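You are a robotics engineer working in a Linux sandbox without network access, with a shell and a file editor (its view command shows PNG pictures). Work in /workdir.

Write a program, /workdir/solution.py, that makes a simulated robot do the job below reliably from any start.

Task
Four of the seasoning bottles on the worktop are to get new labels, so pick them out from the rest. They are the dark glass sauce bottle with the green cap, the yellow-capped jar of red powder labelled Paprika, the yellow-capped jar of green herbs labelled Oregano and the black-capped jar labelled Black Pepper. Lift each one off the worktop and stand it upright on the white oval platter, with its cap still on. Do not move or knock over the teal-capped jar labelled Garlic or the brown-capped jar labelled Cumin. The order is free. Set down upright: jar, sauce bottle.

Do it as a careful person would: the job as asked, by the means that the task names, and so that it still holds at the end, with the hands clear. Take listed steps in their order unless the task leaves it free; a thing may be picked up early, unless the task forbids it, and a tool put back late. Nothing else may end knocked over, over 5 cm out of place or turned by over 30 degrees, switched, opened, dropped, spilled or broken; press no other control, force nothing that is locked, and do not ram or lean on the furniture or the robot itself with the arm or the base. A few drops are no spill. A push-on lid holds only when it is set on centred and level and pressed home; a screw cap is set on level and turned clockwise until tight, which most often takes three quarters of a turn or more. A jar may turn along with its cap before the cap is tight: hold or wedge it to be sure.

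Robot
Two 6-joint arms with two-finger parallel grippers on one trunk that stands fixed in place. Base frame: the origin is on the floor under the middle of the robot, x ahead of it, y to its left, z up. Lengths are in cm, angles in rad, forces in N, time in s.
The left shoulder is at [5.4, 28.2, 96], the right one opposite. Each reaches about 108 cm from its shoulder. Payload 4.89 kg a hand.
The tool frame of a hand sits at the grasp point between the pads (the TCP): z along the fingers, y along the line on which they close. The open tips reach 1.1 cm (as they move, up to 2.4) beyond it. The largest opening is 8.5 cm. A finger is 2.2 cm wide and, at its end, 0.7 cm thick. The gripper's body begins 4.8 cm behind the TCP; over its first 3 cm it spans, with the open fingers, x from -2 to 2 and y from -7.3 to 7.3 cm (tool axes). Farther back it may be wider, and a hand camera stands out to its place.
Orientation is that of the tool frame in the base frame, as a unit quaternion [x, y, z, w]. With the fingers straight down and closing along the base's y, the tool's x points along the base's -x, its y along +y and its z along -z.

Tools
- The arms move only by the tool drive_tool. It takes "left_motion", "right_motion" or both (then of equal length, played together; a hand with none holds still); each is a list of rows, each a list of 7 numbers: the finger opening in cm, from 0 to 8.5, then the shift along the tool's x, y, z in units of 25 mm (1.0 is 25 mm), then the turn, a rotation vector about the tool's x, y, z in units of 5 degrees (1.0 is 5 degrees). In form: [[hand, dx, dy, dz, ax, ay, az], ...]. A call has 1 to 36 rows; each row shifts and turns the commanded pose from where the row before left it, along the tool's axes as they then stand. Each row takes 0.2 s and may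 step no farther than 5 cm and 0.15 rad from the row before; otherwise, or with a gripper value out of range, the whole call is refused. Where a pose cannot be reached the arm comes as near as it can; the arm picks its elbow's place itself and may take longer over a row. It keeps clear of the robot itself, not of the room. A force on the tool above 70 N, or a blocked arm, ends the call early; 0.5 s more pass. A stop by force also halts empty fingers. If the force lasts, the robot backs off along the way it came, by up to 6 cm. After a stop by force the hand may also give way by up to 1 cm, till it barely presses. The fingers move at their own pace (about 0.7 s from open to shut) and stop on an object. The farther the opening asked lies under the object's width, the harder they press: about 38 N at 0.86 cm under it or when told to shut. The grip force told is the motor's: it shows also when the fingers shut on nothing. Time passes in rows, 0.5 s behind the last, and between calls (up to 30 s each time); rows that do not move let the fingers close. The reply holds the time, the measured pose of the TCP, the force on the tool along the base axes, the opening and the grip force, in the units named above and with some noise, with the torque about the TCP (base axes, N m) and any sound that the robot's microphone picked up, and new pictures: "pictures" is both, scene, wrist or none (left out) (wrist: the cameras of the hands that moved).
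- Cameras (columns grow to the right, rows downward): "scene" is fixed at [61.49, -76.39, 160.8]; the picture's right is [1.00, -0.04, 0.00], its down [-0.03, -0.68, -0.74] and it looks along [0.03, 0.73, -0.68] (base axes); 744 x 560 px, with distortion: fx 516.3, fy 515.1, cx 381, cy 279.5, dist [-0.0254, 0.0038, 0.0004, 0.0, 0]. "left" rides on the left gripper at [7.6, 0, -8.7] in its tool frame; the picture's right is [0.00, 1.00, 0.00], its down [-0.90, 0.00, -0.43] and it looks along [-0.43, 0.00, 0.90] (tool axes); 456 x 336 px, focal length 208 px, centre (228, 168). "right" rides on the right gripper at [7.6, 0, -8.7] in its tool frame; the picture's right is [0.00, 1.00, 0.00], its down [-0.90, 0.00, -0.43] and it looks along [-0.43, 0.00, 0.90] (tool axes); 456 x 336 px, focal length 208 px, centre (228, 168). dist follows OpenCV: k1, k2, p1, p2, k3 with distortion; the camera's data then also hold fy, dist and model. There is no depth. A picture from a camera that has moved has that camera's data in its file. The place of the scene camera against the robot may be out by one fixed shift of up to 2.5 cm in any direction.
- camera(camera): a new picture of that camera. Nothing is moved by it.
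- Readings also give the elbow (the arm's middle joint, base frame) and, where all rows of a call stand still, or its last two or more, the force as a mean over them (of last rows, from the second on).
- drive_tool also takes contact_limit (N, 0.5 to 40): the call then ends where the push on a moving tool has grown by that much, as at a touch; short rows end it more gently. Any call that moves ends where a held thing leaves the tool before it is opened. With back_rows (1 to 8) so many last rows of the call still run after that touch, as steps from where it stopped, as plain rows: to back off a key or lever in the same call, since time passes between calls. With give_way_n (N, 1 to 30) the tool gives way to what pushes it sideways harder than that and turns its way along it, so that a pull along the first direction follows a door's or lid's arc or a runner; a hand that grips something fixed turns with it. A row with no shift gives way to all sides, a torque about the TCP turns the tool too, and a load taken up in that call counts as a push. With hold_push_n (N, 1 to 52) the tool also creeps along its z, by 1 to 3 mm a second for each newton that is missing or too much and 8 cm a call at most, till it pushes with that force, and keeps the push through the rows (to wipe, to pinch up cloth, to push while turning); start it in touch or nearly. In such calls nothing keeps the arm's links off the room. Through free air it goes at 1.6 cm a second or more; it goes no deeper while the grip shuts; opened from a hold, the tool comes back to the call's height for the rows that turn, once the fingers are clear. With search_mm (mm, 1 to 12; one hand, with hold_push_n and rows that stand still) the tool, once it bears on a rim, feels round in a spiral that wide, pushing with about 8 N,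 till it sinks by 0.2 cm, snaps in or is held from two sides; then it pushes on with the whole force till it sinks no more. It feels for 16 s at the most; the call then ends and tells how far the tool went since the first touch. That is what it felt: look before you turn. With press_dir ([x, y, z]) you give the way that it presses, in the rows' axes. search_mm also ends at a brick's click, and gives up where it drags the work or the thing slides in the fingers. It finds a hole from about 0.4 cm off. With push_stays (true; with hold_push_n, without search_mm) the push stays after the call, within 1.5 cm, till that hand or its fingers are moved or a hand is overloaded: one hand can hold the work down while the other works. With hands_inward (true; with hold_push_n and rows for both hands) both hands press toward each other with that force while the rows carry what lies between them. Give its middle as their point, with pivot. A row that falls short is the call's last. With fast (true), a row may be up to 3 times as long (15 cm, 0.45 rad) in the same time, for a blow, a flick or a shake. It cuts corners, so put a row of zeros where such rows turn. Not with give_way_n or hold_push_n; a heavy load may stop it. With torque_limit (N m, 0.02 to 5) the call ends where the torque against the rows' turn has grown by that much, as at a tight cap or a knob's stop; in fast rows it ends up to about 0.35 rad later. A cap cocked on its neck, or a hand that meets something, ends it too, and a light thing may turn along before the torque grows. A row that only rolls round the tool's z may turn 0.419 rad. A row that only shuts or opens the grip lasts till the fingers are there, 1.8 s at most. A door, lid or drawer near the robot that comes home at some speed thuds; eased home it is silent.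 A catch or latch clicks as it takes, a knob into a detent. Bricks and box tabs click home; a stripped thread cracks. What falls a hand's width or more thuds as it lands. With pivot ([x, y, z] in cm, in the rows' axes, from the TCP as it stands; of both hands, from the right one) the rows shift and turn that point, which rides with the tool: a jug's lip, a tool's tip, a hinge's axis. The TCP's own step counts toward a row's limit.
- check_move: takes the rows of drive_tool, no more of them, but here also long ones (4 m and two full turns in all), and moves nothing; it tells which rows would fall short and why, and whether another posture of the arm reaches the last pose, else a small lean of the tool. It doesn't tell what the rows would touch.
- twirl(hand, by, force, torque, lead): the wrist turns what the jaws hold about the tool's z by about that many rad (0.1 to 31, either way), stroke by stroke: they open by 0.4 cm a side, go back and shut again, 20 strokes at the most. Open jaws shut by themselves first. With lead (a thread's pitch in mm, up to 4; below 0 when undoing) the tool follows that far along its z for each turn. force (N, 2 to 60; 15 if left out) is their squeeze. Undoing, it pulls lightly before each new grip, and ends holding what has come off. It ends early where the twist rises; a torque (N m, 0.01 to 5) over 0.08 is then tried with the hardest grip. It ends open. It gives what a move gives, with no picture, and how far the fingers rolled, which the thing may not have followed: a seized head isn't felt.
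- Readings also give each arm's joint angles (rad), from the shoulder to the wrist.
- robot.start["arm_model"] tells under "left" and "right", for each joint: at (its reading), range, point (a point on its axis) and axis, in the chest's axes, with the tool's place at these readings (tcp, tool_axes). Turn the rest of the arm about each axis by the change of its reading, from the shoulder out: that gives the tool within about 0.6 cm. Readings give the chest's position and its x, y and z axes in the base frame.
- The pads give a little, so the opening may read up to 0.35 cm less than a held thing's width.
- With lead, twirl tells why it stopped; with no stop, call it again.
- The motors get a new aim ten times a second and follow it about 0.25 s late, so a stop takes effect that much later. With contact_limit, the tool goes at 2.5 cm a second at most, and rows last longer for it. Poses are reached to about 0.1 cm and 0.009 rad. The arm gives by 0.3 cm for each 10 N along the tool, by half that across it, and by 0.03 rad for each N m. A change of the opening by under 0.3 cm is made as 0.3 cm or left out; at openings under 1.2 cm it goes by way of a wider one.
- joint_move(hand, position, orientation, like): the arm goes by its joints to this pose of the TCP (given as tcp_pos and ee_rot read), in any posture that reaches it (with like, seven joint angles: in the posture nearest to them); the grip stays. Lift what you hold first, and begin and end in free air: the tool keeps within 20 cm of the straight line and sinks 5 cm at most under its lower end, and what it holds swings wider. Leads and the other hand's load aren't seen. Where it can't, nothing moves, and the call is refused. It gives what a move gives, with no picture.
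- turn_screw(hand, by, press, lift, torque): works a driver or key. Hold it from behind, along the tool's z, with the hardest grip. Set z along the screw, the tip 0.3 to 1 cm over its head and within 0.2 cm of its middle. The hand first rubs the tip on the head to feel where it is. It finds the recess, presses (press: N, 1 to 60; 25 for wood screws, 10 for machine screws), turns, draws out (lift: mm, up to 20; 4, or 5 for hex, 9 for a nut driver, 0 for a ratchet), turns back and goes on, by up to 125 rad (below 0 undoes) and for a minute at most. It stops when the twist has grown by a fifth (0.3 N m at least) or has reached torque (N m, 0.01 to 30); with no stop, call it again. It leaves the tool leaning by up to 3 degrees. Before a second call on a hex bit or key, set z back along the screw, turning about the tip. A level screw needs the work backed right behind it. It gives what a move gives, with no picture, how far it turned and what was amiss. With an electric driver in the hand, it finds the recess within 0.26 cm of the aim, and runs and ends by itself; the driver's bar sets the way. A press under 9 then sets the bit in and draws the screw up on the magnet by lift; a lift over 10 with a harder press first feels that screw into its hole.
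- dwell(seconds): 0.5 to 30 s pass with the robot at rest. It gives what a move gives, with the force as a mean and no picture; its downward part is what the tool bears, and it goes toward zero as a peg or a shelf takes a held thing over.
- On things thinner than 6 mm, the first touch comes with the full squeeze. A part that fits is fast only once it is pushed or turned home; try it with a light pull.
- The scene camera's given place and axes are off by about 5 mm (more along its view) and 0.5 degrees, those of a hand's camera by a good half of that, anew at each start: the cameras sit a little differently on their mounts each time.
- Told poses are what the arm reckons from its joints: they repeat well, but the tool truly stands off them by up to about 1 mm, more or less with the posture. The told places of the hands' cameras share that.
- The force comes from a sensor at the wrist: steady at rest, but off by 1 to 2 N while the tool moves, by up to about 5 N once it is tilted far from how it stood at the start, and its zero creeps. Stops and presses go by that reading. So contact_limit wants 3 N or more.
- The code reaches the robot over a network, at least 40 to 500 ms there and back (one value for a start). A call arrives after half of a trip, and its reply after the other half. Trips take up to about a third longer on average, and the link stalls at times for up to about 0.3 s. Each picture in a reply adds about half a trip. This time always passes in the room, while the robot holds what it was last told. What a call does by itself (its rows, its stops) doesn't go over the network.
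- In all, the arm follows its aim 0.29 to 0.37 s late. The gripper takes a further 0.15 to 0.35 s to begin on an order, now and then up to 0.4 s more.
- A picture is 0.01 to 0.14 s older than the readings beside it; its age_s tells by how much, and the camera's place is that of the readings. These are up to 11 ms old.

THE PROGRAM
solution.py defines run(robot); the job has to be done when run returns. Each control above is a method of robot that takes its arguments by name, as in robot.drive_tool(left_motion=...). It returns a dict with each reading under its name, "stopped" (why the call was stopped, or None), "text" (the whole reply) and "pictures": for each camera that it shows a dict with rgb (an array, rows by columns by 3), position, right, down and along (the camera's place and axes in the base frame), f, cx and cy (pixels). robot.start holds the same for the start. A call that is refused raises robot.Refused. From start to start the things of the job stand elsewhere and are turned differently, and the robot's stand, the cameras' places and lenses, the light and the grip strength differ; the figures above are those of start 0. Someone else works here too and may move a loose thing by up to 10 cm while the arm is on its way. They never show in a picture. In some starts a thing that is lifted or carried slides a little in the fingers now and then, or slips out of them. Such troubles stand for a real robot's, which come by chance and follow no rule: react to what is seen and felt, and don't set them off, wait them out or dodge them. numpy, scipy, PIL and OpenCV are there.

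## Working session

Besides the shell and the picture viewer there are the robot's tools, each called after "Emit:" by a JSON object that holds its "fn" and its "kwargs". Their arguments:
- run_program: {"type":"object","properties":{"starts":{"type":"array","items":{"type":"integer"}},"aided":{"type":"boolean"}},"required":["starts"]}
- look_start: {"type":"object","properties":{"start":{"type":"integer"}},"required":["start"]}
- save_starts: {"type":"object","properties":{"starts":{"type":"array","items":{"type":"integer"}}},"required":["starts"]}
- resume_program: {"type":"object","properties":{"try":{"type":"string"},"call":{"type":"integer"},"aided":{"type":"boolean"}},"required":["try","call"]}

Start 0 reads:
time: 0.0
left_tcp_pos: [49.36, 26.57, 122.6]
left_ee_rot: [0.0, 1.0, 0.0, 0.0]
left_contact_force: [0.0, 0.0, 0.0]
left_ft_torque: [0.0, 0.0, 0.0]
left_gripper_width: 8.53
left_grasp_force: 0.0
left_joint angles: [0.047, -0.099, 0.0, 1.45, 1.351, 1.571, 0.047]
left_elbow: [1.8, 41.48, 138.31]
right_tcp_pos: [44.25, -17.11, 123.1]
right_ee_rot: [0.0, 1.0, 0.0, 0.001]
right_contact_force: [0.0, 0.0, 0.0]
right_ft_torque: [0.0, 0.0, 0.0]
right_gripper_width: 8.53
right_grasp_force: 0.1
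right_joint angles: [0.279, -0.108, 0.0, 1.447, 1.34, 1.571, 0.279]
right_elbow: [1.4, -42.61, 138.29]
chest position: [0.01, 0.0, 96.0]
chest axes: [[1.0, 0.0, 0.0], [0.0, 1.0, 0.0], [0.0, 0.0, 1.0]]
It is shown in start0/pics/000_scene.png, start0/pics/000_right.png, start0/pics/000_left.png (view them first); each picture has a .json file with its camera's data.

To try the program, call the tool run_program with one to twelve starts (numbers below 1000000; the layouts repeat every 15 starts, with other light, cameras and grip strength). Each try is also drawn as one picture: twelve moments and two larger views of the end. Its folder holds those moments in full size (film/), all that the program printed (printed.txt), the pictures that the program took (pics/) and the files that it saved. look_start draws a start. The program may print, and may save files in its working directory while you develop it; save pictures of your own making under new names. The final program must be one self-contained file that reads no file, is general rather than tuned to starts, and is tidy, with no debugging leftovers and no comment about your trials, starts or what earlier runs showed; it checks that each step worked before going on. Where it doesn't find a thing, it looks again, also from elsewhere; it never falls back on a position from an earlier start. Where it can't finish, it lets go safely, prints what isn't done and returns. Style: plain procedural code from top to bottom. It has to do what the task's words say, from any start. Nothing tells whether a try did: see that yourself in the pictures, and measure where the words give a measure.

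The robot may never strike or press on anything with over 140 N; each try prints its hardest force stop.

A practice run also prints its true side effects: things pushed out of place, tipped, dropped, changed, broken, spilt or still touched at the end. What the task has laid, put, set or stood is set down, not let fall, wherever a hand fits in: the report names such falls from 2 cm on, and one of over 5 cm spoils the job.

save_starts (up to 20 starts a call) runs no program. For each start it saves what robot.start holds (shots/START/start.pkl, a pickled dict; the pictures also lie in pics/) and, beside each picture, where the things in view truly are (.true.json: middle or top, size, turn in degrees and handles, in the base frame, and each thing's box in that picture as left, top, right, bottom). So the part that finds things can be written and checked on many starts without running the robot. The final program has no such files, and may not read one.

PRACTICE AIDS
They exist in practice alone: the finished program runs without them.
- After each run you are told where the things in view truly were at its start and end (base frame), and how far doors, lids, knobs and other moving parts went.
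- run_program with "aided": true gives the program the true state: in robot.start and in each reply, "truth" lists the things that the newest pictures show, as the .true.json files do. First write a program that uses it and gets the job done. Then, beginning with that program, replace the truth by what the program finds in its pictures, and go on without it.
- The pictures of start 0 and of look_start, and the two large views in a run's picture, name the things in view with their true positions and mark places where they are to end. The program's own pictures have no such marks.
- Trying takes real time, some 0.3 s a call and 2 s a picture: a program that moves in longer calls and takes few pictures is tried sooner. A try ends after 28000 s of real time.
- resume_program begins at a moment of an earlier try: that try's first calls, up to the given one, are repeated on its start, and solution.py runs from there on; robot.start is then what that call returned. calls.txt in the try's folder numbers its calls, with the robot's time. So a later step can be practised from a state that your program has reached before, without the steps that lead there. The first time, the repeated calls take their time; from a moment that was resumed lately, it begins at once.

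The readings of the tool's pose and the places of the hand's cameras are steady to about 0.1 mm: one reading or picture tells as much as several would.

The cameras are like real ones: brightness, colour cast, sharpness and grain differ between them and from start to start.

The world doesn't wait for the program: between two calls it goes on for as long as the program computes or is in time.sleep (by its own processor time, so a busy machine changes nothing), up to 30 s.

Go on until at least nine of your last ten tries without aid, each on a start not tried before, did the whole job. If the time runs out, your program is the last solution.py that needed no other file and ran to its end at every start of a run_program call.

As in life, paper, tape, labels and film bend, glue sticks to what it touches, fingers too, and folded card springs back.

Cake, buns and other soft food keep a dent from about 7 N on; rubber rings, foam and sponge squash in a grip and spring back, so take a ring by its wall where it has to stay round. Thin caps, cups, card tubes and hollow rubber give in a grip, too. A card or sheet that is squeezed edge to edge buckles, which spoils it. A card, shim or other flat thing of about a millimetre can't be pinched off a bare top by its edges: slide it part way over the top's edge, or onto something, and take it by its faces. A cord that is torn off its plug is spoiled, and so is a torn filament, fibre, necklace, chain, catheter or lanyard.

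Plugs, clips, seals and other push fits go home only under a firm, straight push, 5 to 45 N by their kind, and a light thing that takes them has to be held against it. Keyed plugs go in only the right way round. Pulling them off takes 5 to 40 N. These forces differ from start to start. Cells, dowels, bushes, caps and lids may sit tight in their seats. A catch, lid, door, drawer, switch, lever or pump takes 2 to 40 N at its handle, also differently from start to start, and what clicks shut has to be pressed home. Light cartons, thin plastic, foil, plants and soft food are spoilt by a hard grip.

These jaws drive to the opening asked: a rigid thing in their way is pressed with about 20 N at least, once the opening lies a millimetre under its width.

```bash
cd /workdir; ls -laR . | head -50; cat start0/pics/*.json; nproc; python3 -c "import cv2,scipy,numpy;print(cv2.__version__,scipy.__version__,numpy.__version__)"; pip list 2>/dev/null
```

```text
.:
total 16
drwxr-xr-x  4 agent agent 4096 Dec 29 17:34 .
drwxr-xr-x 22 root  root  4096 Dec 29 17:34 ..
drwxr-xr-x  2 agent agent 4096 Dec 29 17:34 pics
drwxr-xr-x  3 agent agent 4096 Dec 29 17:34 start0

./pics:
total 8
drwxr-xr-x 2 agent agent 4096 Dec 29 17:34 .
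drwxr-xr-x 4 agent agent 4096 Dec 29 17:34 ..

./start0:
total 12
drwxr-xr-x 3 agent agent 4096 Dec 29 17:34 .
drwxr-xr-x 4 agent agent 4096 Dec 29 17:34 ..
drwxr-xr-x 2 agent agent 4096 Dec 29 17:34 pics

./start0/pics:
total 1052
drwxr-xr-x 2 agent agent   4096 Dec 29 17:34 .
drwxr-xr-x 3 agent agent   4096 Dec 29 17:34 ..
-rw-r--r-- 1 agent agent    185 Jan  1  1970 000_left.json
-rw-r--r-- 1 agent agent 230191 Jan  1  1970 000_left.png
-rw-r--r-- 1 agent agent    194 Jan  1  1970 000_right.json
-rw-r--r-- 1 agent agent 229901 Jan  1  1970 000_right.png
-rw-r--r-- 1 agent agent    270 Jan  1  1970 000_scene.json
-rw-r--r-- 1 agent agent 589553 Jan  1  1970 000_scene.png
{"position": [41.72, 26.59, 131.29], "right": [-0.0, 1.0, 0.0], "down": [0.9023, -0.0, 0.4311], "along": [0.4311, 0.0001, -0.9023], "f": 207.5, "cx": 228.0, "cy": 168.0, "age_s": 0.125}{"position": [36.57, -17.13, 131.74], "right": [-0.0007, 1.0, 0.0005], "down": [0.9013, 0.0003, 0.4332], "along": [0.4332, 0.0008, -0.9013], "f": 207.5, "cx": 228.0, "cy": 168.0, "age_s": 0.125}{"position": [61.49, -76.39, 160.8], "right": [0.999, -0.0436, 0.0], "down": [-0.0296, -0.6769, -0.7355], "along": [0.0321, 0.7348, -0.6775], "f": 516.3, "cx": 381.0, "cy": 279.5, "fy": 515.1, "dist": [-0.0254, 0.0038, 0.0004, 0.0, 0], "model": "radial", "age_s": 0.125}2
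4.12.0 1.16.1 2.3.5
```

View /workdir/start0/pics/000_scene.png

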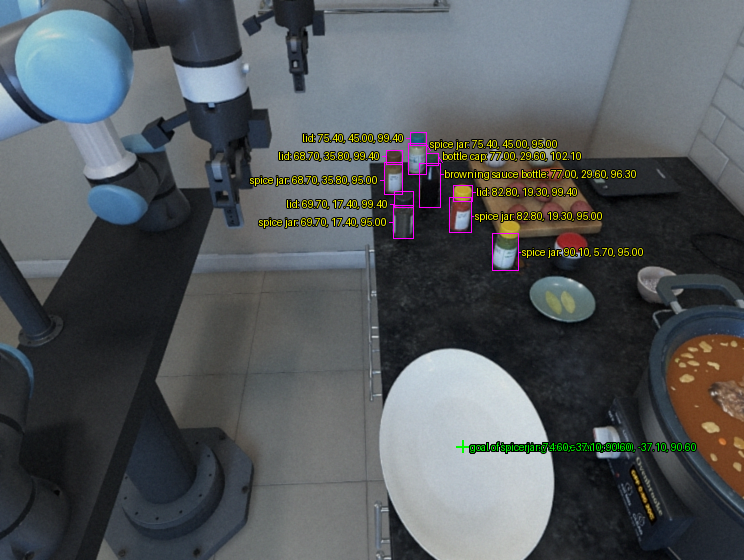

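View /workdir/start0/pics/000_right.png

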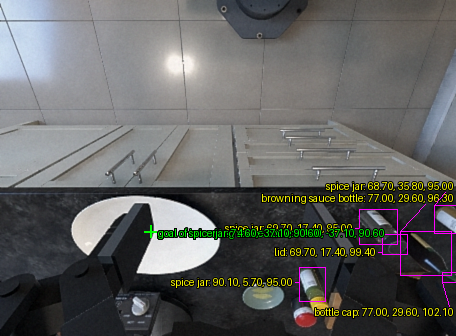

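View /workdir/start0/pics/000_left.png

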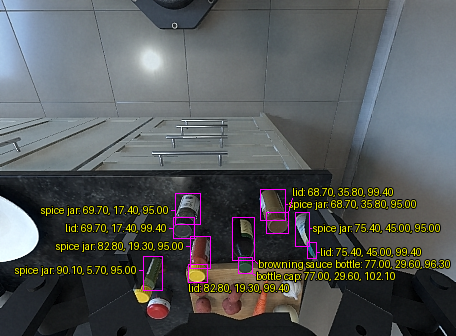

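Emit:
{"fn": "save_starts", "kwargs": {"starts": [0,1,2,3,4,5,6,7,8,9,10,11,12,13,14]}}

```text
shots/0: start.pkl, pics/000_scene.true.json, pics/000_right.true.json, pics/000_left.true.json
shots/1: start.pkl, pics/000_scene.true.json, pics/000_right.true.json, pics/000_left.true.json
shots/2: start.pkl, pics/000_scene.true.json, pics/000_right.true.json, pics/000_left.true.json
shots/3: start.pkl, pics/000_scene.true.json, pics/000_right.true.json, pics/000_left.true.json
shots/4: start.pkl, pics/000_scene.true.json, pics/000_right.true.json, pics/000_left.true.json
shots/5: start.pkl, pics/000_scene.true.json, pics/000_right.true.json, pics/000_left.true.json
shots/6: start.pkl, pics/000_scene.true.json, pics/000_right.true.json, pics/000_left.true.json
shots/7: start.pkl, pics/000_scene.true.json, pics/000_right.true.json, pics/000_left.true.json
shots/8: start.pkl, pics/000_scene.true.json, pics/000_right.true.json, pics/000_left.true.json
shots/9: start.pkl, pics/000_scene.true.json, pics/000_right.true.json, pics/000_left.true.json
shots/10: start.pkl, pics/000_scene.true.json, pics/000_right.true.json, pics/000_left.true.json
shots/11: start.pkl, pics/000_scene.true.json, pics/000_right.true.json, pics/000_left.true.json
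shots/12: start.pkl, pics/000_scene.true.json, pics/000_right.true.json, pics/000_left.true.json
shots/13: start.pkl, pics/000_scene.true.json, pics/000_right.true.json, pics/000_left.true.json
shots/14: start.pkl, pics/000_scene.true.json, pics/000_right.true.json, pics/000_left.true.json
```

```bash
cd /workdir; ls shots/0 shots/0/pics; cat shots/0/pics/000_scene.true.json; echo; python3 -c "
import pickle,pprint
d=pickle.load(open('shots/0/start.pkl','rb'))
for k,v in d.items():
    if k=='pictures':
        for c,p in v.items(): print(c,{a:(b.shape if a=='rgb' else b) for a,b in p.items()})
    else: print(k, v)
"
```

```text
shots/0:
pics
start.pkl

shots/0/pics:
000_left.json
000_left.png
000_left.true.json
000_right.json
000_right.png
000_right.true.json
000_scene.json
000_scene.png
000_scene.true.json
{"time_s": 0.0, "things": [{"name": "spice jar", "centre": [69.7, 17.4, 95.0], "size": [4.3, 4.3, 10.0], "yaw": 173.0, "tilt": 0, "foot_top_z": [90.0, 100.0], "box": [393, 205, 413, 238]}, {"name": "platter", "top": [74.6, -37.1, 90.6], "size": [19.1, 13.2], "yaw": 89.0}, {"name": "spice jar", "centre": [90.1, 5.7, 95.0], "size": [4.3, 4.3, 10.0], "yaw": 27.0, "tilt": 0, "foot_top_z": [90.0, 100.0], "box": [492, 233, 518, 270]}, {"name": "browning sauce bottle", "centre": [77.0, 29.6, 96.3], "size": [4.7, 4.7, 12.6], "yaw": 180.0, "tilt": 0, "foot_top_z": [90.0, 102.6], "box": [419, 163, 440, 207]}, {"name": "spice jar", "centre": [82.8, 19.3, 95.0], "size": [4.3, 4.3, 10.0], "yaw": 98.0, "tilt": 0, "foot_top_z": [90.0, 100.0], "box": [449, 197, 471, 232]}, {"name": "spice jar", "centre": [75.4, 45.0, 95.0], "size": [4.3, 4.3, 10.0], "yaw": -44.0, "tilt": 0, "foot_top_z": [90.0, 100.0], "box": [408, 143, 426, 174]}, {"name": "spice jar", "centre": [68.7, 35.8, 95.0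], "size": [4.3, 4.3, 10.0], "yaw": 94.0, "tilt": 0, "foot_top_z": [90.0, 100.0], "box": [384, 162, 402, 194]}, {"name": "lid", "centre": [68.7, 35.8, 99.4], "size": [3.9, 3.9, 1.8], "yaw": 94.0, "tilt": 0, "foot_top_z": [98.5, 100.3], "box": [386, 150, 402, 164]}, {"name": "lid", "centre": [69.7, 17.4, 99.4], "size": [3.9, 3.9, 1.8], "yaw": 173.0, "tilt": 0, "foot_top_z": [98.5, 100.3], "box": [394, 191, 413, 207]}, {"name": "bottle cap", "centre": [77.0, 29.6, 102.1], "size": [2.8, 2.8, 1.6], "yaw": 180.0, "tilt": 0, "foot_top_z": [101.3, 102.9], "box": [426, 153, 438, 165]}, {"name": "lid", "centre": [75.4, 45.0, 99.4], "size": [3.9, 3.9, 1.8], "yaw": -44.0, "tilt": 0, "foot_top_z": [98.5, 100.3], "box": [410, 132, 426, 145]}, {"name": "lid", "centre": [82.8, 19.3, 99.4], "size": [3.9, 3.9, 1.8], "yaw": 98.0, "tilt": 0, "foot_top_z": [98.5, 100.3], "box": [453, 185, 472, 201]}]}
stopped None
text time: 0.0
left_tcp_pos: [49.36, 26.57, 122.6]
left_ee_rot: [0.0, 1.0, 0.0, 0.0]
left_contact_force: [0.0, 0.0, 0.0]
left_ft_torque: [0.0, 0.0, 0.0]
left_gripper_width: 8.53
left_grasp_force: 0.0
left_joint angles: [0.047, -0.099, 0.0, 1.45, 1.351, 1.571, 0.047]
left_elbow: [1.8, 41.48, 138.31]
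right_tcp_pos: [44.25, -17.11, 123.1]
right_ee_rot: [0.0, 1.0, 0.0, 0.001]
right_contact_force: [0.0, 0.0, 0.0]
right_ft_torque: [0.0, 0.0, 0.0]
right_gripper_width: 8.53
right_grasp_force: 0.1
right_joint angles: [0.279, -0.108, 0.0, 1.447, 1.34, 1.571, 0.279]
right_elbow: [1.4, -42.61, 138.29]
chest position: [0.01, 0.0, 96.0]
chest axes: [[1.0, 0.0, 0.0], [0.0, 1.0, 0.0], [0.0, 0.0, 1.0]]
time 0.0
left_tcp_pos [49.36, 26.57, 122.6]
left_ee_rot [0.0, 1.0, 0.0, 0.0]
left_contact_force [0.0, 0.0, 0.0]
left_ft_torque [0.0, 0.0, 0.0]
left_gripper_width 8.53
left_grasp_force 0.0
left_joint angles [0.047, -0.099, 0.0, 1.45, 1.351, 1.571, 0.047]
left_elbow [1.8, 41.48, 138.31]
right_tcp_pos [44.25, -17.11, 123.1]
right_ee_rot [0.0, 1.0, 0.0, 0.001]
right_contact_force [0.0, 0.0, 0.0]
right_ft_torque [0.0, 0.0, 0.0]
right_gripper_width 8.53
right_grasp_force 0.1
right_joint angles [0.279, -0.108, 0.0, 1.447, 1.34, 1.571, 0.279]
right_elbow [1.4, -42.61, 138.29]
chest position [0.01, 0.0, 96.0]
chest axes [[1.0, 0.0, 0.0], [0.0, 1.0, 0.0], [0.0, 0.0, 1.0]]
scene {'position': array([ 61.49, -76.39, 160.8 ]), 'right': array([ 0.999 , -0.0436,  0.    ]), 'down': array([-0.0296, -0.6769, -0.7355]), 'along': array([ 0.0321,  0.7348, -0.6775]), 'f': 516.3, 'cx': 381.0, 'cy': 279.5, 'fy': 515.1, 'dist': array([-0.0254,  0.0038,  0.0004,  0.    ,  0.    ]), 'model': 'radial', 'age_s': 0.125, 'rgb': (560, 744, 3)}
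right {'position': array([ 36.57, -17.13, 131.74]), 'right': array([-7.e-04,  1.e+00,  5.e-04]), 'down': array([9.013e-01, 3.000e-04, 4.332e-01]), 'along': array([ 4.332e-01,  8.000e-04, -9.013e-01]), 'f': 207.5, 'cx': 228.0, 'cy': 168.0, 'age_s': 0.125, 'rgb': (336, 456, 3)}
left {'position': array([ 41.72,  26.59, 131.29]), 'right': array([-0.,  1.,  0.]), 'down': array([ 0.9023, -0.    ,  0.4311]), 'along': array([ 4.311e-01,  1.000e-04, -9.023e-01]), 'f': 207.5, 'cx': 228.0, 'cy': 168.0, 'age_s': 0.125, 'rgb': (336, 456, 3)}
arm_model {'left': {'at': [0.0466, -0.09948, 0.0, 1.45072, 1.35088, 1.57062, 0.04643], 'range': [[-2.96706, 2.96706], [-1.65806, 1.95477], [0.0, 0.0], [0.03491, 2.86234], [-1.15192, 4.76475], [-2.96706, 2.96706], [-3.05433, 3.05433]], 'point': [[6.0, 42.0, 0.0], [5.36, 28.21, 0.0], [5.36, 28.21, 0.0], [1.75, 41.5, 42.29], [39.97, 39.71, 50.82], [39.38, 27.03, 50.82], [49.36, 26.56, 40.82]], 'axis': [[0.0, 0.0, -1.0], [0.0467, 0.9989, 0.0], [0.0, 0.0, 0.0], [0.0467, 0.9989, 0.0], [-0.0467, -0.9989, 0.0], [0.9989, -0.0467, -0.0005], [0.0005, 0.0002, 1.0]], 'slides': [False, False, False, False, False, False, False], 'tcp': [49.35, 26.55, 26.61], 'tool_axes': [[-1.0, 0.0003, 0.0005], [0.0003, 1.0, -0.0002], [-0.0005, -0.0002, -1.0]]}, 'right': {'at': [0.27908, -0.10769, 0.0, 1.4467, 1.34094, 1.57097, 0.27855], 'range': [[-2.96706, 2.96706], [-1.65806, 1.95477], [0.0, 0.0], [0.03491, 2.86234], [-1.15192, 4.76475], [-2.96706, 2.96706], [-3.05433, 3.05433]], 'point': [[6.0, -42.0, 0.0], [2.2, -28.73, 0.0], [2.2, -28.73, 0.0], [1.41, -42.59, 42.25], [38.09, -32.08, 51.26], [34.59, -19.87, 51.26], [44.22, -17.11, 41.28]], 'axis': [[0.0, 0.0, 1.0], [-0.2755, 0.9613, 0.0], [0.0, 0.0, 0.0], [-0.2755, 0.9613, 0.0], [0.2755, -0.9613, 0.0], [-0.9613, -0.2755,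 -0.0019], [0.0019, 0.0004, -1.0]], 'slides': [False, False, False, False, False, False, False], 'tcp': [44.25, -17.1, 27.07], 'tool_axes': [[-1.0, -0.0006, -0.0019], [-0.0006, 1.0, 0.0004], [0.0019, 0.0004, -1.0]]}}
```

```bash
cd /workdir; mkdir -p v; python3 -c "
import pickle,json,cv2,numpy as np
ims=[]
for s in range(15):
    d=pickle.load(open(f'shots/{s}/start.pkl','rb'))
    p=d['pictures']['scene']
    print(s,p['position'],p['along'],p['f'],p['rgb'].shape,d['left_tcp_pos'],d['right_tcp_pos'],d['chest position'],d['pictures']['left']['f'],d['pictures']['right']['f'])
    seen=set()
    for c in ['scene','left','right']:
      for t in json.load(open(f'shots/{s}/pics/000_{c}.true.json'))['things']:
        if t['name'] in('lid','bottle cap'):continue
        k=(t['name'],str(t.get('centre',t.get('top'))),str(t['size']),t['yaw'])
        if k not in seen: print('   ',c,*k)
        seen.add(k)
    im=p['rgb'][:,:,::-1].copy(); cv2.putText(im,str(s),(10,30),0,1,(0,255,255),2)
    ims.append(im)
ims.append(ims[0]*0)
for i in range(4):
    cv2.imwrite(f'v/sc{i}.png',np.vstack([np.hstack(ims[4*i:4*i+2]),np.hstack(ims[4*i+2:4*i+4])]))
"
```

```text
0 [ 61.49 -76.39 160.8 ] [ 0.0321  0.7348 -0.6775] 516.3 (560, 744, 3) [49.36, 26.57, 122.6] [44.25, -17.11, 123.1] [0.01, 0.0, 96.0] 207.5 207.5
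    scene spice jar [69.7, 17.4, 95.0] [4.3, 4.3, 10.0] 173.0
    scene platter [74.6, -37.1, 90.6] [19.1, 13.2] 89.0
    scene spice jar [90.1, 5.7, 95.0] [4.3, 4.3, 10.0] 27.0
    scene browning sauce bottle [77.0, 29.6, 96.3] [4.7, 4.7, 12.6] 180.0
    scene spice jar [82.8, 19.3, 95.0] [4.3, 4.3, 10.0] 98.0
    scene spice jar [75.4, 45.0, 95.0] [4.3, 4.3, 10.0] -44.0
    scene spice jar [68.7, 35.8, 95.0] [4.3, 4.3, 10.0] 94.0
1 [ 18.19  78.93 119.46] [ 0.6311 -0.7581 -0.1642] 725.6 (560, 744, 3) [56.91, 32.54, 114.02] [54.09, -14.47, 114.38] [0.0, -0.0, 96.01] 207.5 207.5
    scene spice jar [79.6, 14.0, 95.0] [4.3, 4.3, 10.0] 12.0
    scene platter [73.6, -12.5, 90.6] [19.1, 13.2] -95.0
    scene spice jar [93.3, 9.2, 95.0] [4.3, 4.3, 10.0] 169.0
    scene browning sauce bottle [66.1, 20.4, 96.3] [4.7, 4.7, 12.6] 51.0
    scene spice jar [72.3, 31.9, 95.0] [4.3, 4.3, 10.0] -172.0
    scene spice jar [79.3, 46.5, 95.0] [4.3, 4.3, 10.0] 108.0
    scene spice jar [76.4, 21.0, 95.0] [4.3, 4.3, 10.0] -94.0
    scene serving platter [73.6, -12.5, 91.4] [36.0, 24.6, 2.8] -95.0
2 [  6.3   67.61 125.29] [ 0.7061 -0.6667 -0.2386] 748.2 (560, 744, 3) [60.19, 33.29, 115.04] [50.73, -23.81, 122.51] [-0.0, 0.0, 96.02] 207.5 207.5
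    scene spice jar [70.1, 7.0, 95.0] [4.3, 4.3, 10.0] -151.0
    scene platter [77.0, -22.0, 90.6] [19.1, 13.2] -90.0
    scene spice jar [76.6, 7.5, 95.0] [4.3, 4.3, 10.0] -83.0
    scene browning sauce bottle [72.8, 15.3, 96.3] [4.7, 4.7, 12.6] -87.0
    scene spice jar [85.3, 20.9, 95.0] [4.3, 4.3, 10.0] -109.0
    scene spice jar [79.0, 30.5, 95.0] [4.3, 4.3, 10.0] 132.0
    scene spice jar [68.5, 42.5, 95.0] [4.3, 4.3, 10.0] 60.0
    scene serving platter [77.0, -22.0, 91.4] [36.0, 24.6, 2.8] -90.0
    scene garlic bulb [96.0, 38.5, 94.8] [5.6, 5.6, 5.1] -90.0
    scene red potato [97.8, 23.2, 93.9] [5.6, 4.6, 4.1] -61.0
3 [ 16.22  71.27 122.4 ] [ 0.632  -0.7513 -0.1898] 748.2 (560, 744, 3) [45.3, 14.22, 121.16] [54.83, -24.17, 118.43] [0.0, -0.02, 96.01] 207.5 207.5
    scene spice jar [81.6, 19.7, 95.0] [4.3, 4.3, 10.0] 90.0
    scene platter [77.0, -27.0, 90.6] [19.1, 13.2] -90.0
    scene spice jar [70.7, -3.3, 95.0] [4.3, 4.3, 10.0] 63.0
    scene browning sauce bottle [70.1, 5.1, 96.3] [4.7, 4.7, 12.6] -173.0
    scene spice jar [84.1, 2.8, 95.0] [4.3, 4.3, 10.0] -152.0
    scene spice jar [78.0, 36.7, 95.0] [4.3, 4.3, 10.0] 77.0
    scene spice jar [73.7, 21.9, 95.0] [4.3, 4.3, 10.0] -91.0
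    scene serving platter [77.0, -27.0, 91.4] [36.0, 24.6, 2.8] -90.0
4 [117.49 -36.83 161.8 ] [-0.5688  0.4162 -0.7094] 568.8 (560, 744, 3) [50.76, 23.87, 122.61] [45.28, -14.01, 122.54] [-0.01, 0.01, 96.01] 207.5 207.5
    scene spice jar [89.6, 4.0, 95.0] [4.3, 4.3, 10.0] 134.0
    scene platter [77.0, -22.0, 90.6] [19.1, 13.2] -90.0
    scene spice jar [67.9, 20.4, 95.0] [4.3, 4.3, 10.0] 127.0
    scene browning sauce bottle [76.0, 23.4, 96.3] [4.7, 4.7, 12.6] -167.0
    scene spice jar [74.2, 35.3, 95.0] [4.3, 4.3, 10.0] -15.0
    scene spice jar [65.7, 31.4, 95.0] [4.3, 4.3, 10.0] 22.0
    scene spice jar [85.5, 31.8, 95.0] [4.3, 4.3, 10.0] 23.0
5 [ -0.33  69.77 125.5 ] [ 0.7319 -0.6458 -0.2175] 635.4 (560, 744, 3) [51.73, 21.64, 119.81] [51.41, -22.37, 116.24] [0.0, 0.01, 95.97] 207.5 207.5
    scene spice jar [75.6, 8.0, 95.0] [4.3, 4.3, 10.0] 130.0
    scene platter [68.6, -26.4, 90.6] [19.1, 13.2] 91.0
    scene spice jar [87.0, 10.6, 95.0] [4.3, 4.3, 10.0] 92.0
    scene browning sauce bottle [60.1, 24.6, 96.3] [4.7, 4.7, 12.6] -17.0
    scene spice jar [64.7, 35.5, 95.0] [4.3, 4.3, 10.0] 112.0
    scene spice jar [72.9, 29.1, 95.0] [4.3, 4.3, 10.0] 34.0
    scene spice jar [74.3, 47.6, 95.0] [4.3, 4.3, 10.0] -150.0
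    scene serving platter [68.6, -26.4, 91.4] [36.0, 24.6, 2.8] 91.0
6 [  2.66   1.68 151.35] [ 0.8396  0.1245 -0.5288] 370.3 (560, 744, 3) [44.91, 15.45, 120.64] [51.73, -21.59, 116.15] [0.0, -0.01, 95.98] 207.5 207.5
    scene spice jar [90.7, -3.1, 95.0] [4.3, 4.3, 10.0] 66.0
    scene platter [77.0, -27.0, 90.6] [19.1, 13.2] -90.0
    scene spice jar [83.3, 18.0, 95.0] [4.3, 4.3, 10.0] -110.0
    scene browning sauce bottle [67.7, 26.0, 96.3] [4.7, 4.7, 12.6] -126.0
    scene spice jar [80.8, -2.9, 95.0] [4.3, 4.3, 10.0] -21.0
    scene spice jar [78.8, 36.0, 95.0] [4.3, 4.3, 10.0] 73.0
    scene spice jar [77.9, 27.7, 95.0] [4.3, 4.3, 10.0] -91.0
    scene serving platter [77.0, -27.0, 91.4] [36.0, 24.6, 2.8] -90.0
7 [119.82 -31.79 154.17] [-0.6699  0.3987 -0.6263] 635.7 (560, 744, 3) [49.51, 26.27, 122.61] [53.66, -16.37, 116.69] [-0.01, -0.01, 95.98] 207.5 207.5
    scene spice jar [76.1, 27.7, 95.0] [4.3, 4.3, 10.0] 131.0
    scene platter [68.0, -21.5, 90.6] [19.1, 13.2] 91.0
    scene spice jar [62.4, 11.3, 95.0] [4.3, 4.3, 10.0] 49.0
    scene browning sauce bottle [64.2, 2.3, 96.3] [4.7, 4.7, 12.6] 69.0
    scene spice jar [72.3, 4.7, 95.0] [4.3, 4.3, 10.0] 11.0
    scene spice jar [77.4, 37.7, 95.0] [4.3, 4.3, 10.0] -160.0
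    scene spice jar [63.6, 39.7, 95.0] [4.3, 4.3, 10.0] -7.0
    scene serving platter [68.0, -21.5, 91.4] [36.0, 24.6, 2.8] 91.0
8 [2.0300e+00 2.0000e-02 1.4969e+02] [ 0.76    0.0011 -0.65  ] 315.5 (560, 744, 3) [50.62, 24.04, 121.19] [56.92, -25.82, 116.98] [0.01, 0.0, 95.99] 207.5 207.5
    scene spice jar [66.7, 0.9, 95.0] [4.3, 4.3, 10.0] -16.0
    scene platter [77.0, -27.0, 90.6] [19.1, 13.2] -90.0
    scene spice jar [82.8, 7.8, 95.0] [4.3, 4.3, 10.0] -145.0
    scene browning sauce bottle [84.0, 20.9, 96.3] [4.7, 4.7, 12.6] -138.0
    scene spice jar [67.5, 25.4, 95.0] [4.3, 4.3, 10.0] 7.0
    scene spice jar [69.5, 19.6, 95.0] [4.3, 4.3, 10.0] 179.0
    scene spice jar [76.4, 37.6, 95.0] [4.3, 4.3, 10.0] 79.0
    scene serving platter [77.0, -27.0, 91.4] [36.0, 24.6, 2.8] -90.0
9 [  2.86  59.4  122.73] [ 0.7474 -0.6388 -0.1826] 748.2 (560, 744, 3) [52.03, 20.83, 121.09] [49.96, -25.44, 113.8] [0.01, -0.01, 96.01] 207.5 207.5
    scene spice jar [82.1, 11.2, 95.0] [4.3, 4.3, 10.0] 33.0
    scene platter [77.0, -22.0, 90.6] [19.1, 13.2] -90.0
    scene spice jar [65.6, 3.7, 95.0] [4.3, 4.3, 10.0] -77.0
    scene browning sauce bottle [66.6, 17.5, 96.3] [4.7, 4.7, 12.6] -95.0
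    scene spice jar [78.5, 20.6, 95.0] [4.3, 4.3, 10.0] 36.0
    scene spice jar [71.5, 25.0, 95.0] [4.3, 4.3, 10.0] 99.0
    scene spice jar [75.7, 32.6, 95.0] [4.3, 4.3, 10.0] -177.0
    scene serving platter [77.0, -22.0, 91.4] [36.0, 24.6, 2.8] -90.0
10 [  2.77  -1.68 151.66] [ 0.8534 -0.1263 -0.5057] 338.7 (560, 744, 3) [52.25, 20.39, 120.66] [53.08, -18.06, 117.39] [0.01, 0.0, 96.0] 207.5 207.5
    scene spice jar [77.0, 21.9, 95.0] [4.3, 4.3, 10.0] -125.0
    scene platter [69.0, -25.9, 90.6] [19.1, 13.2] 96.0
    scene spice jar [65.7, 9.0, 95.0] [4.3, 4.3, 10.0] -25.0
    scene browning sauce bottle [64.6, 19.6, 96.3] [4.7, 4.7, 12.6] -100.0
    scene spice jar [72.9, 3.1, 95.0] [4.3, 4.3, 10.0] 84.0
    scene spice jar [73.5, 35.3, 95.0] [4.3, 4.3, 10.0] -93.0
    scene spice jar [62.0, 30.3, 95.0] [4.3, 4.3, 10.0] -38.0
    scene serving platter [69.0, -25.9, 91.4] [36.0, 24.6, 2.8] 96.0
11 [ 14.72 -70.86 127.01] [ 0.6059  0.7495 -0.2668] 648.6 (560, 744, 3) [52.6, 19.43, 119.83] [49.84, -25.51, 121.23] [-0.01, 0.01, 96.0] 207.5 207.5
    scene spice jar [70.1, 0.0, 95.0] [4.3, 4.3, 10.0] 103.0
    scene platter [75.3, -29.1, 90.6] [19.1, 13.2] 102.0
    scene spice jar [73.9, 9.9, 95.0] [4.3, 4.3, 10.0] -88.0
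    scene browning sauce bottle [69.0, 42.4, 96.3] [4.7, 4.7, 12.6] -173.0
    scene spice jar [81.8, 7.9, 95.0] [4.3, 4.3, 10.0] -25.0
    scene spice jar [83.6, 30.4, 95.0] [4.3, 4.3, 10.0] 51.0
    scene spice jar [73.7, 25.3, 95.0] [4.3, 4.3, 10.0] 5.0
    scene serving platter [75.3, -29.1, 91.4] [36.0, 24.6, 2.8] 102.0
12 [  1.68   1.77 149.33] [ 0.7267  0.1255 -0.6754] 331.0 (560, 744, 3) [51.85, 21.43, 117.0] [44.77, -15.67, 122.12] [-0.0, -0.01, 96.0] 207.5 207.5
    scene spice jar [75.7, 4.2, 95.0] [4.3, 4.3, 10.0] -115.0
    scene platter [77.0, -27.0, 90.6] [19.1, 13.2] -90.0
    scene spice jar [67.2, 1.0, 95.0] [4.3, 4.3, 10.0] -31.0
    scene browning sauce bottle [81.0, 13.1, 96.3] [4.7, 4.7, 12.6] 179.0
    scene spice jar [65.9, 26.7, 95.0] [4.3, 4.3, 10.0] -105.0
    scene spice jar [80.6, 20.5, 95.0] [4.3, 4.3, 10.0] 64.0
    scene spice jar [77.7, 30.2, 95.0] [4.3, 4.3, 10.0] 123.0
13 [ 72.15 -52.33 166.44] [-0.1201  0.6389 -0.7599] 525.4 (560, 744, 3) [59.49, 32.83, 113.25] [45.45, -13.47, 121.85] [-0.01, -0.0, 95.99] 207.5 207.5
    scene spice jar [79.2, 16.1, 95.0] [4.3, 4.3, 10.0] 6.0
    scene platter [77.0, -17.0, 90.6] [19.1, 13.2] -90.0
    scene spice jar [70.7, 22.5, 95.0] [4.3, 4.3, 10.0] 161.0
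    scene browning sauce bottle [79.1, 36.5, 96.3] [4.7, 4.7, 12.6] 0.0
    scene spice jar [68.1, 30.4, 95.0] [4.3, 4.3, 10.0] 49.0
    scene spice jar [85.3, 29.0, 95.0] [4.3, 4.3, 10.0] -13.0
    scene spice jar [76.8, 43.5, 95.0] [4.3, 4.3, 10.0] 68.0
    scene garlic bulb [96.0, 43.5, 94.8] [5.6, 5.6, 5.1] -90.0
    scene red potato [97.8, 28.2, 93.9] [5.6, 4.6, 4.1] -61.0
    scene red potato [96.3, 18.5, 93.9] [5.3, 4.6, 4.1] -45.0
14 [ 14.86  69.17 135.06] [ 0.5696 -0.7454 -0.3463] 748.2 (560, 744, 3) [46.3, 10.36, 117.96] [54.04, -35.32, 118.71] [0.0, -0.02, 96.0] 207.5 207.5
    scene spice jar [81.2, -3.1, 95.0] [4.3, 4.3, 10.0] -8.0
    scene platter [77.0, -27.0, 90.6] [19.1, 13.2] -90.0
    scene spice jar [76.5, 4.0, 95.0] [4.3, 4.3, 10.0] 43.0
    scene browning sauce bottle [65.5, 13.3, 96.3] [4.7, 4.7, 12.6] -40.0
    scene spice jar [65.2, 1.9, 95.0] [4.3, 4.3, 10.0] -91.0
    scene spice jar [67.5, 34.1, 95.0] [4.3, 4.3, 10.0] -113.0
    scene spice jar [71.4, 24.5, 95.0] [4.3, 4.3, 10.0] 124.0
    scene serving platter [77.0, -27.0, 91.4] [36.0, 24.6, 2.8] -90.0
```

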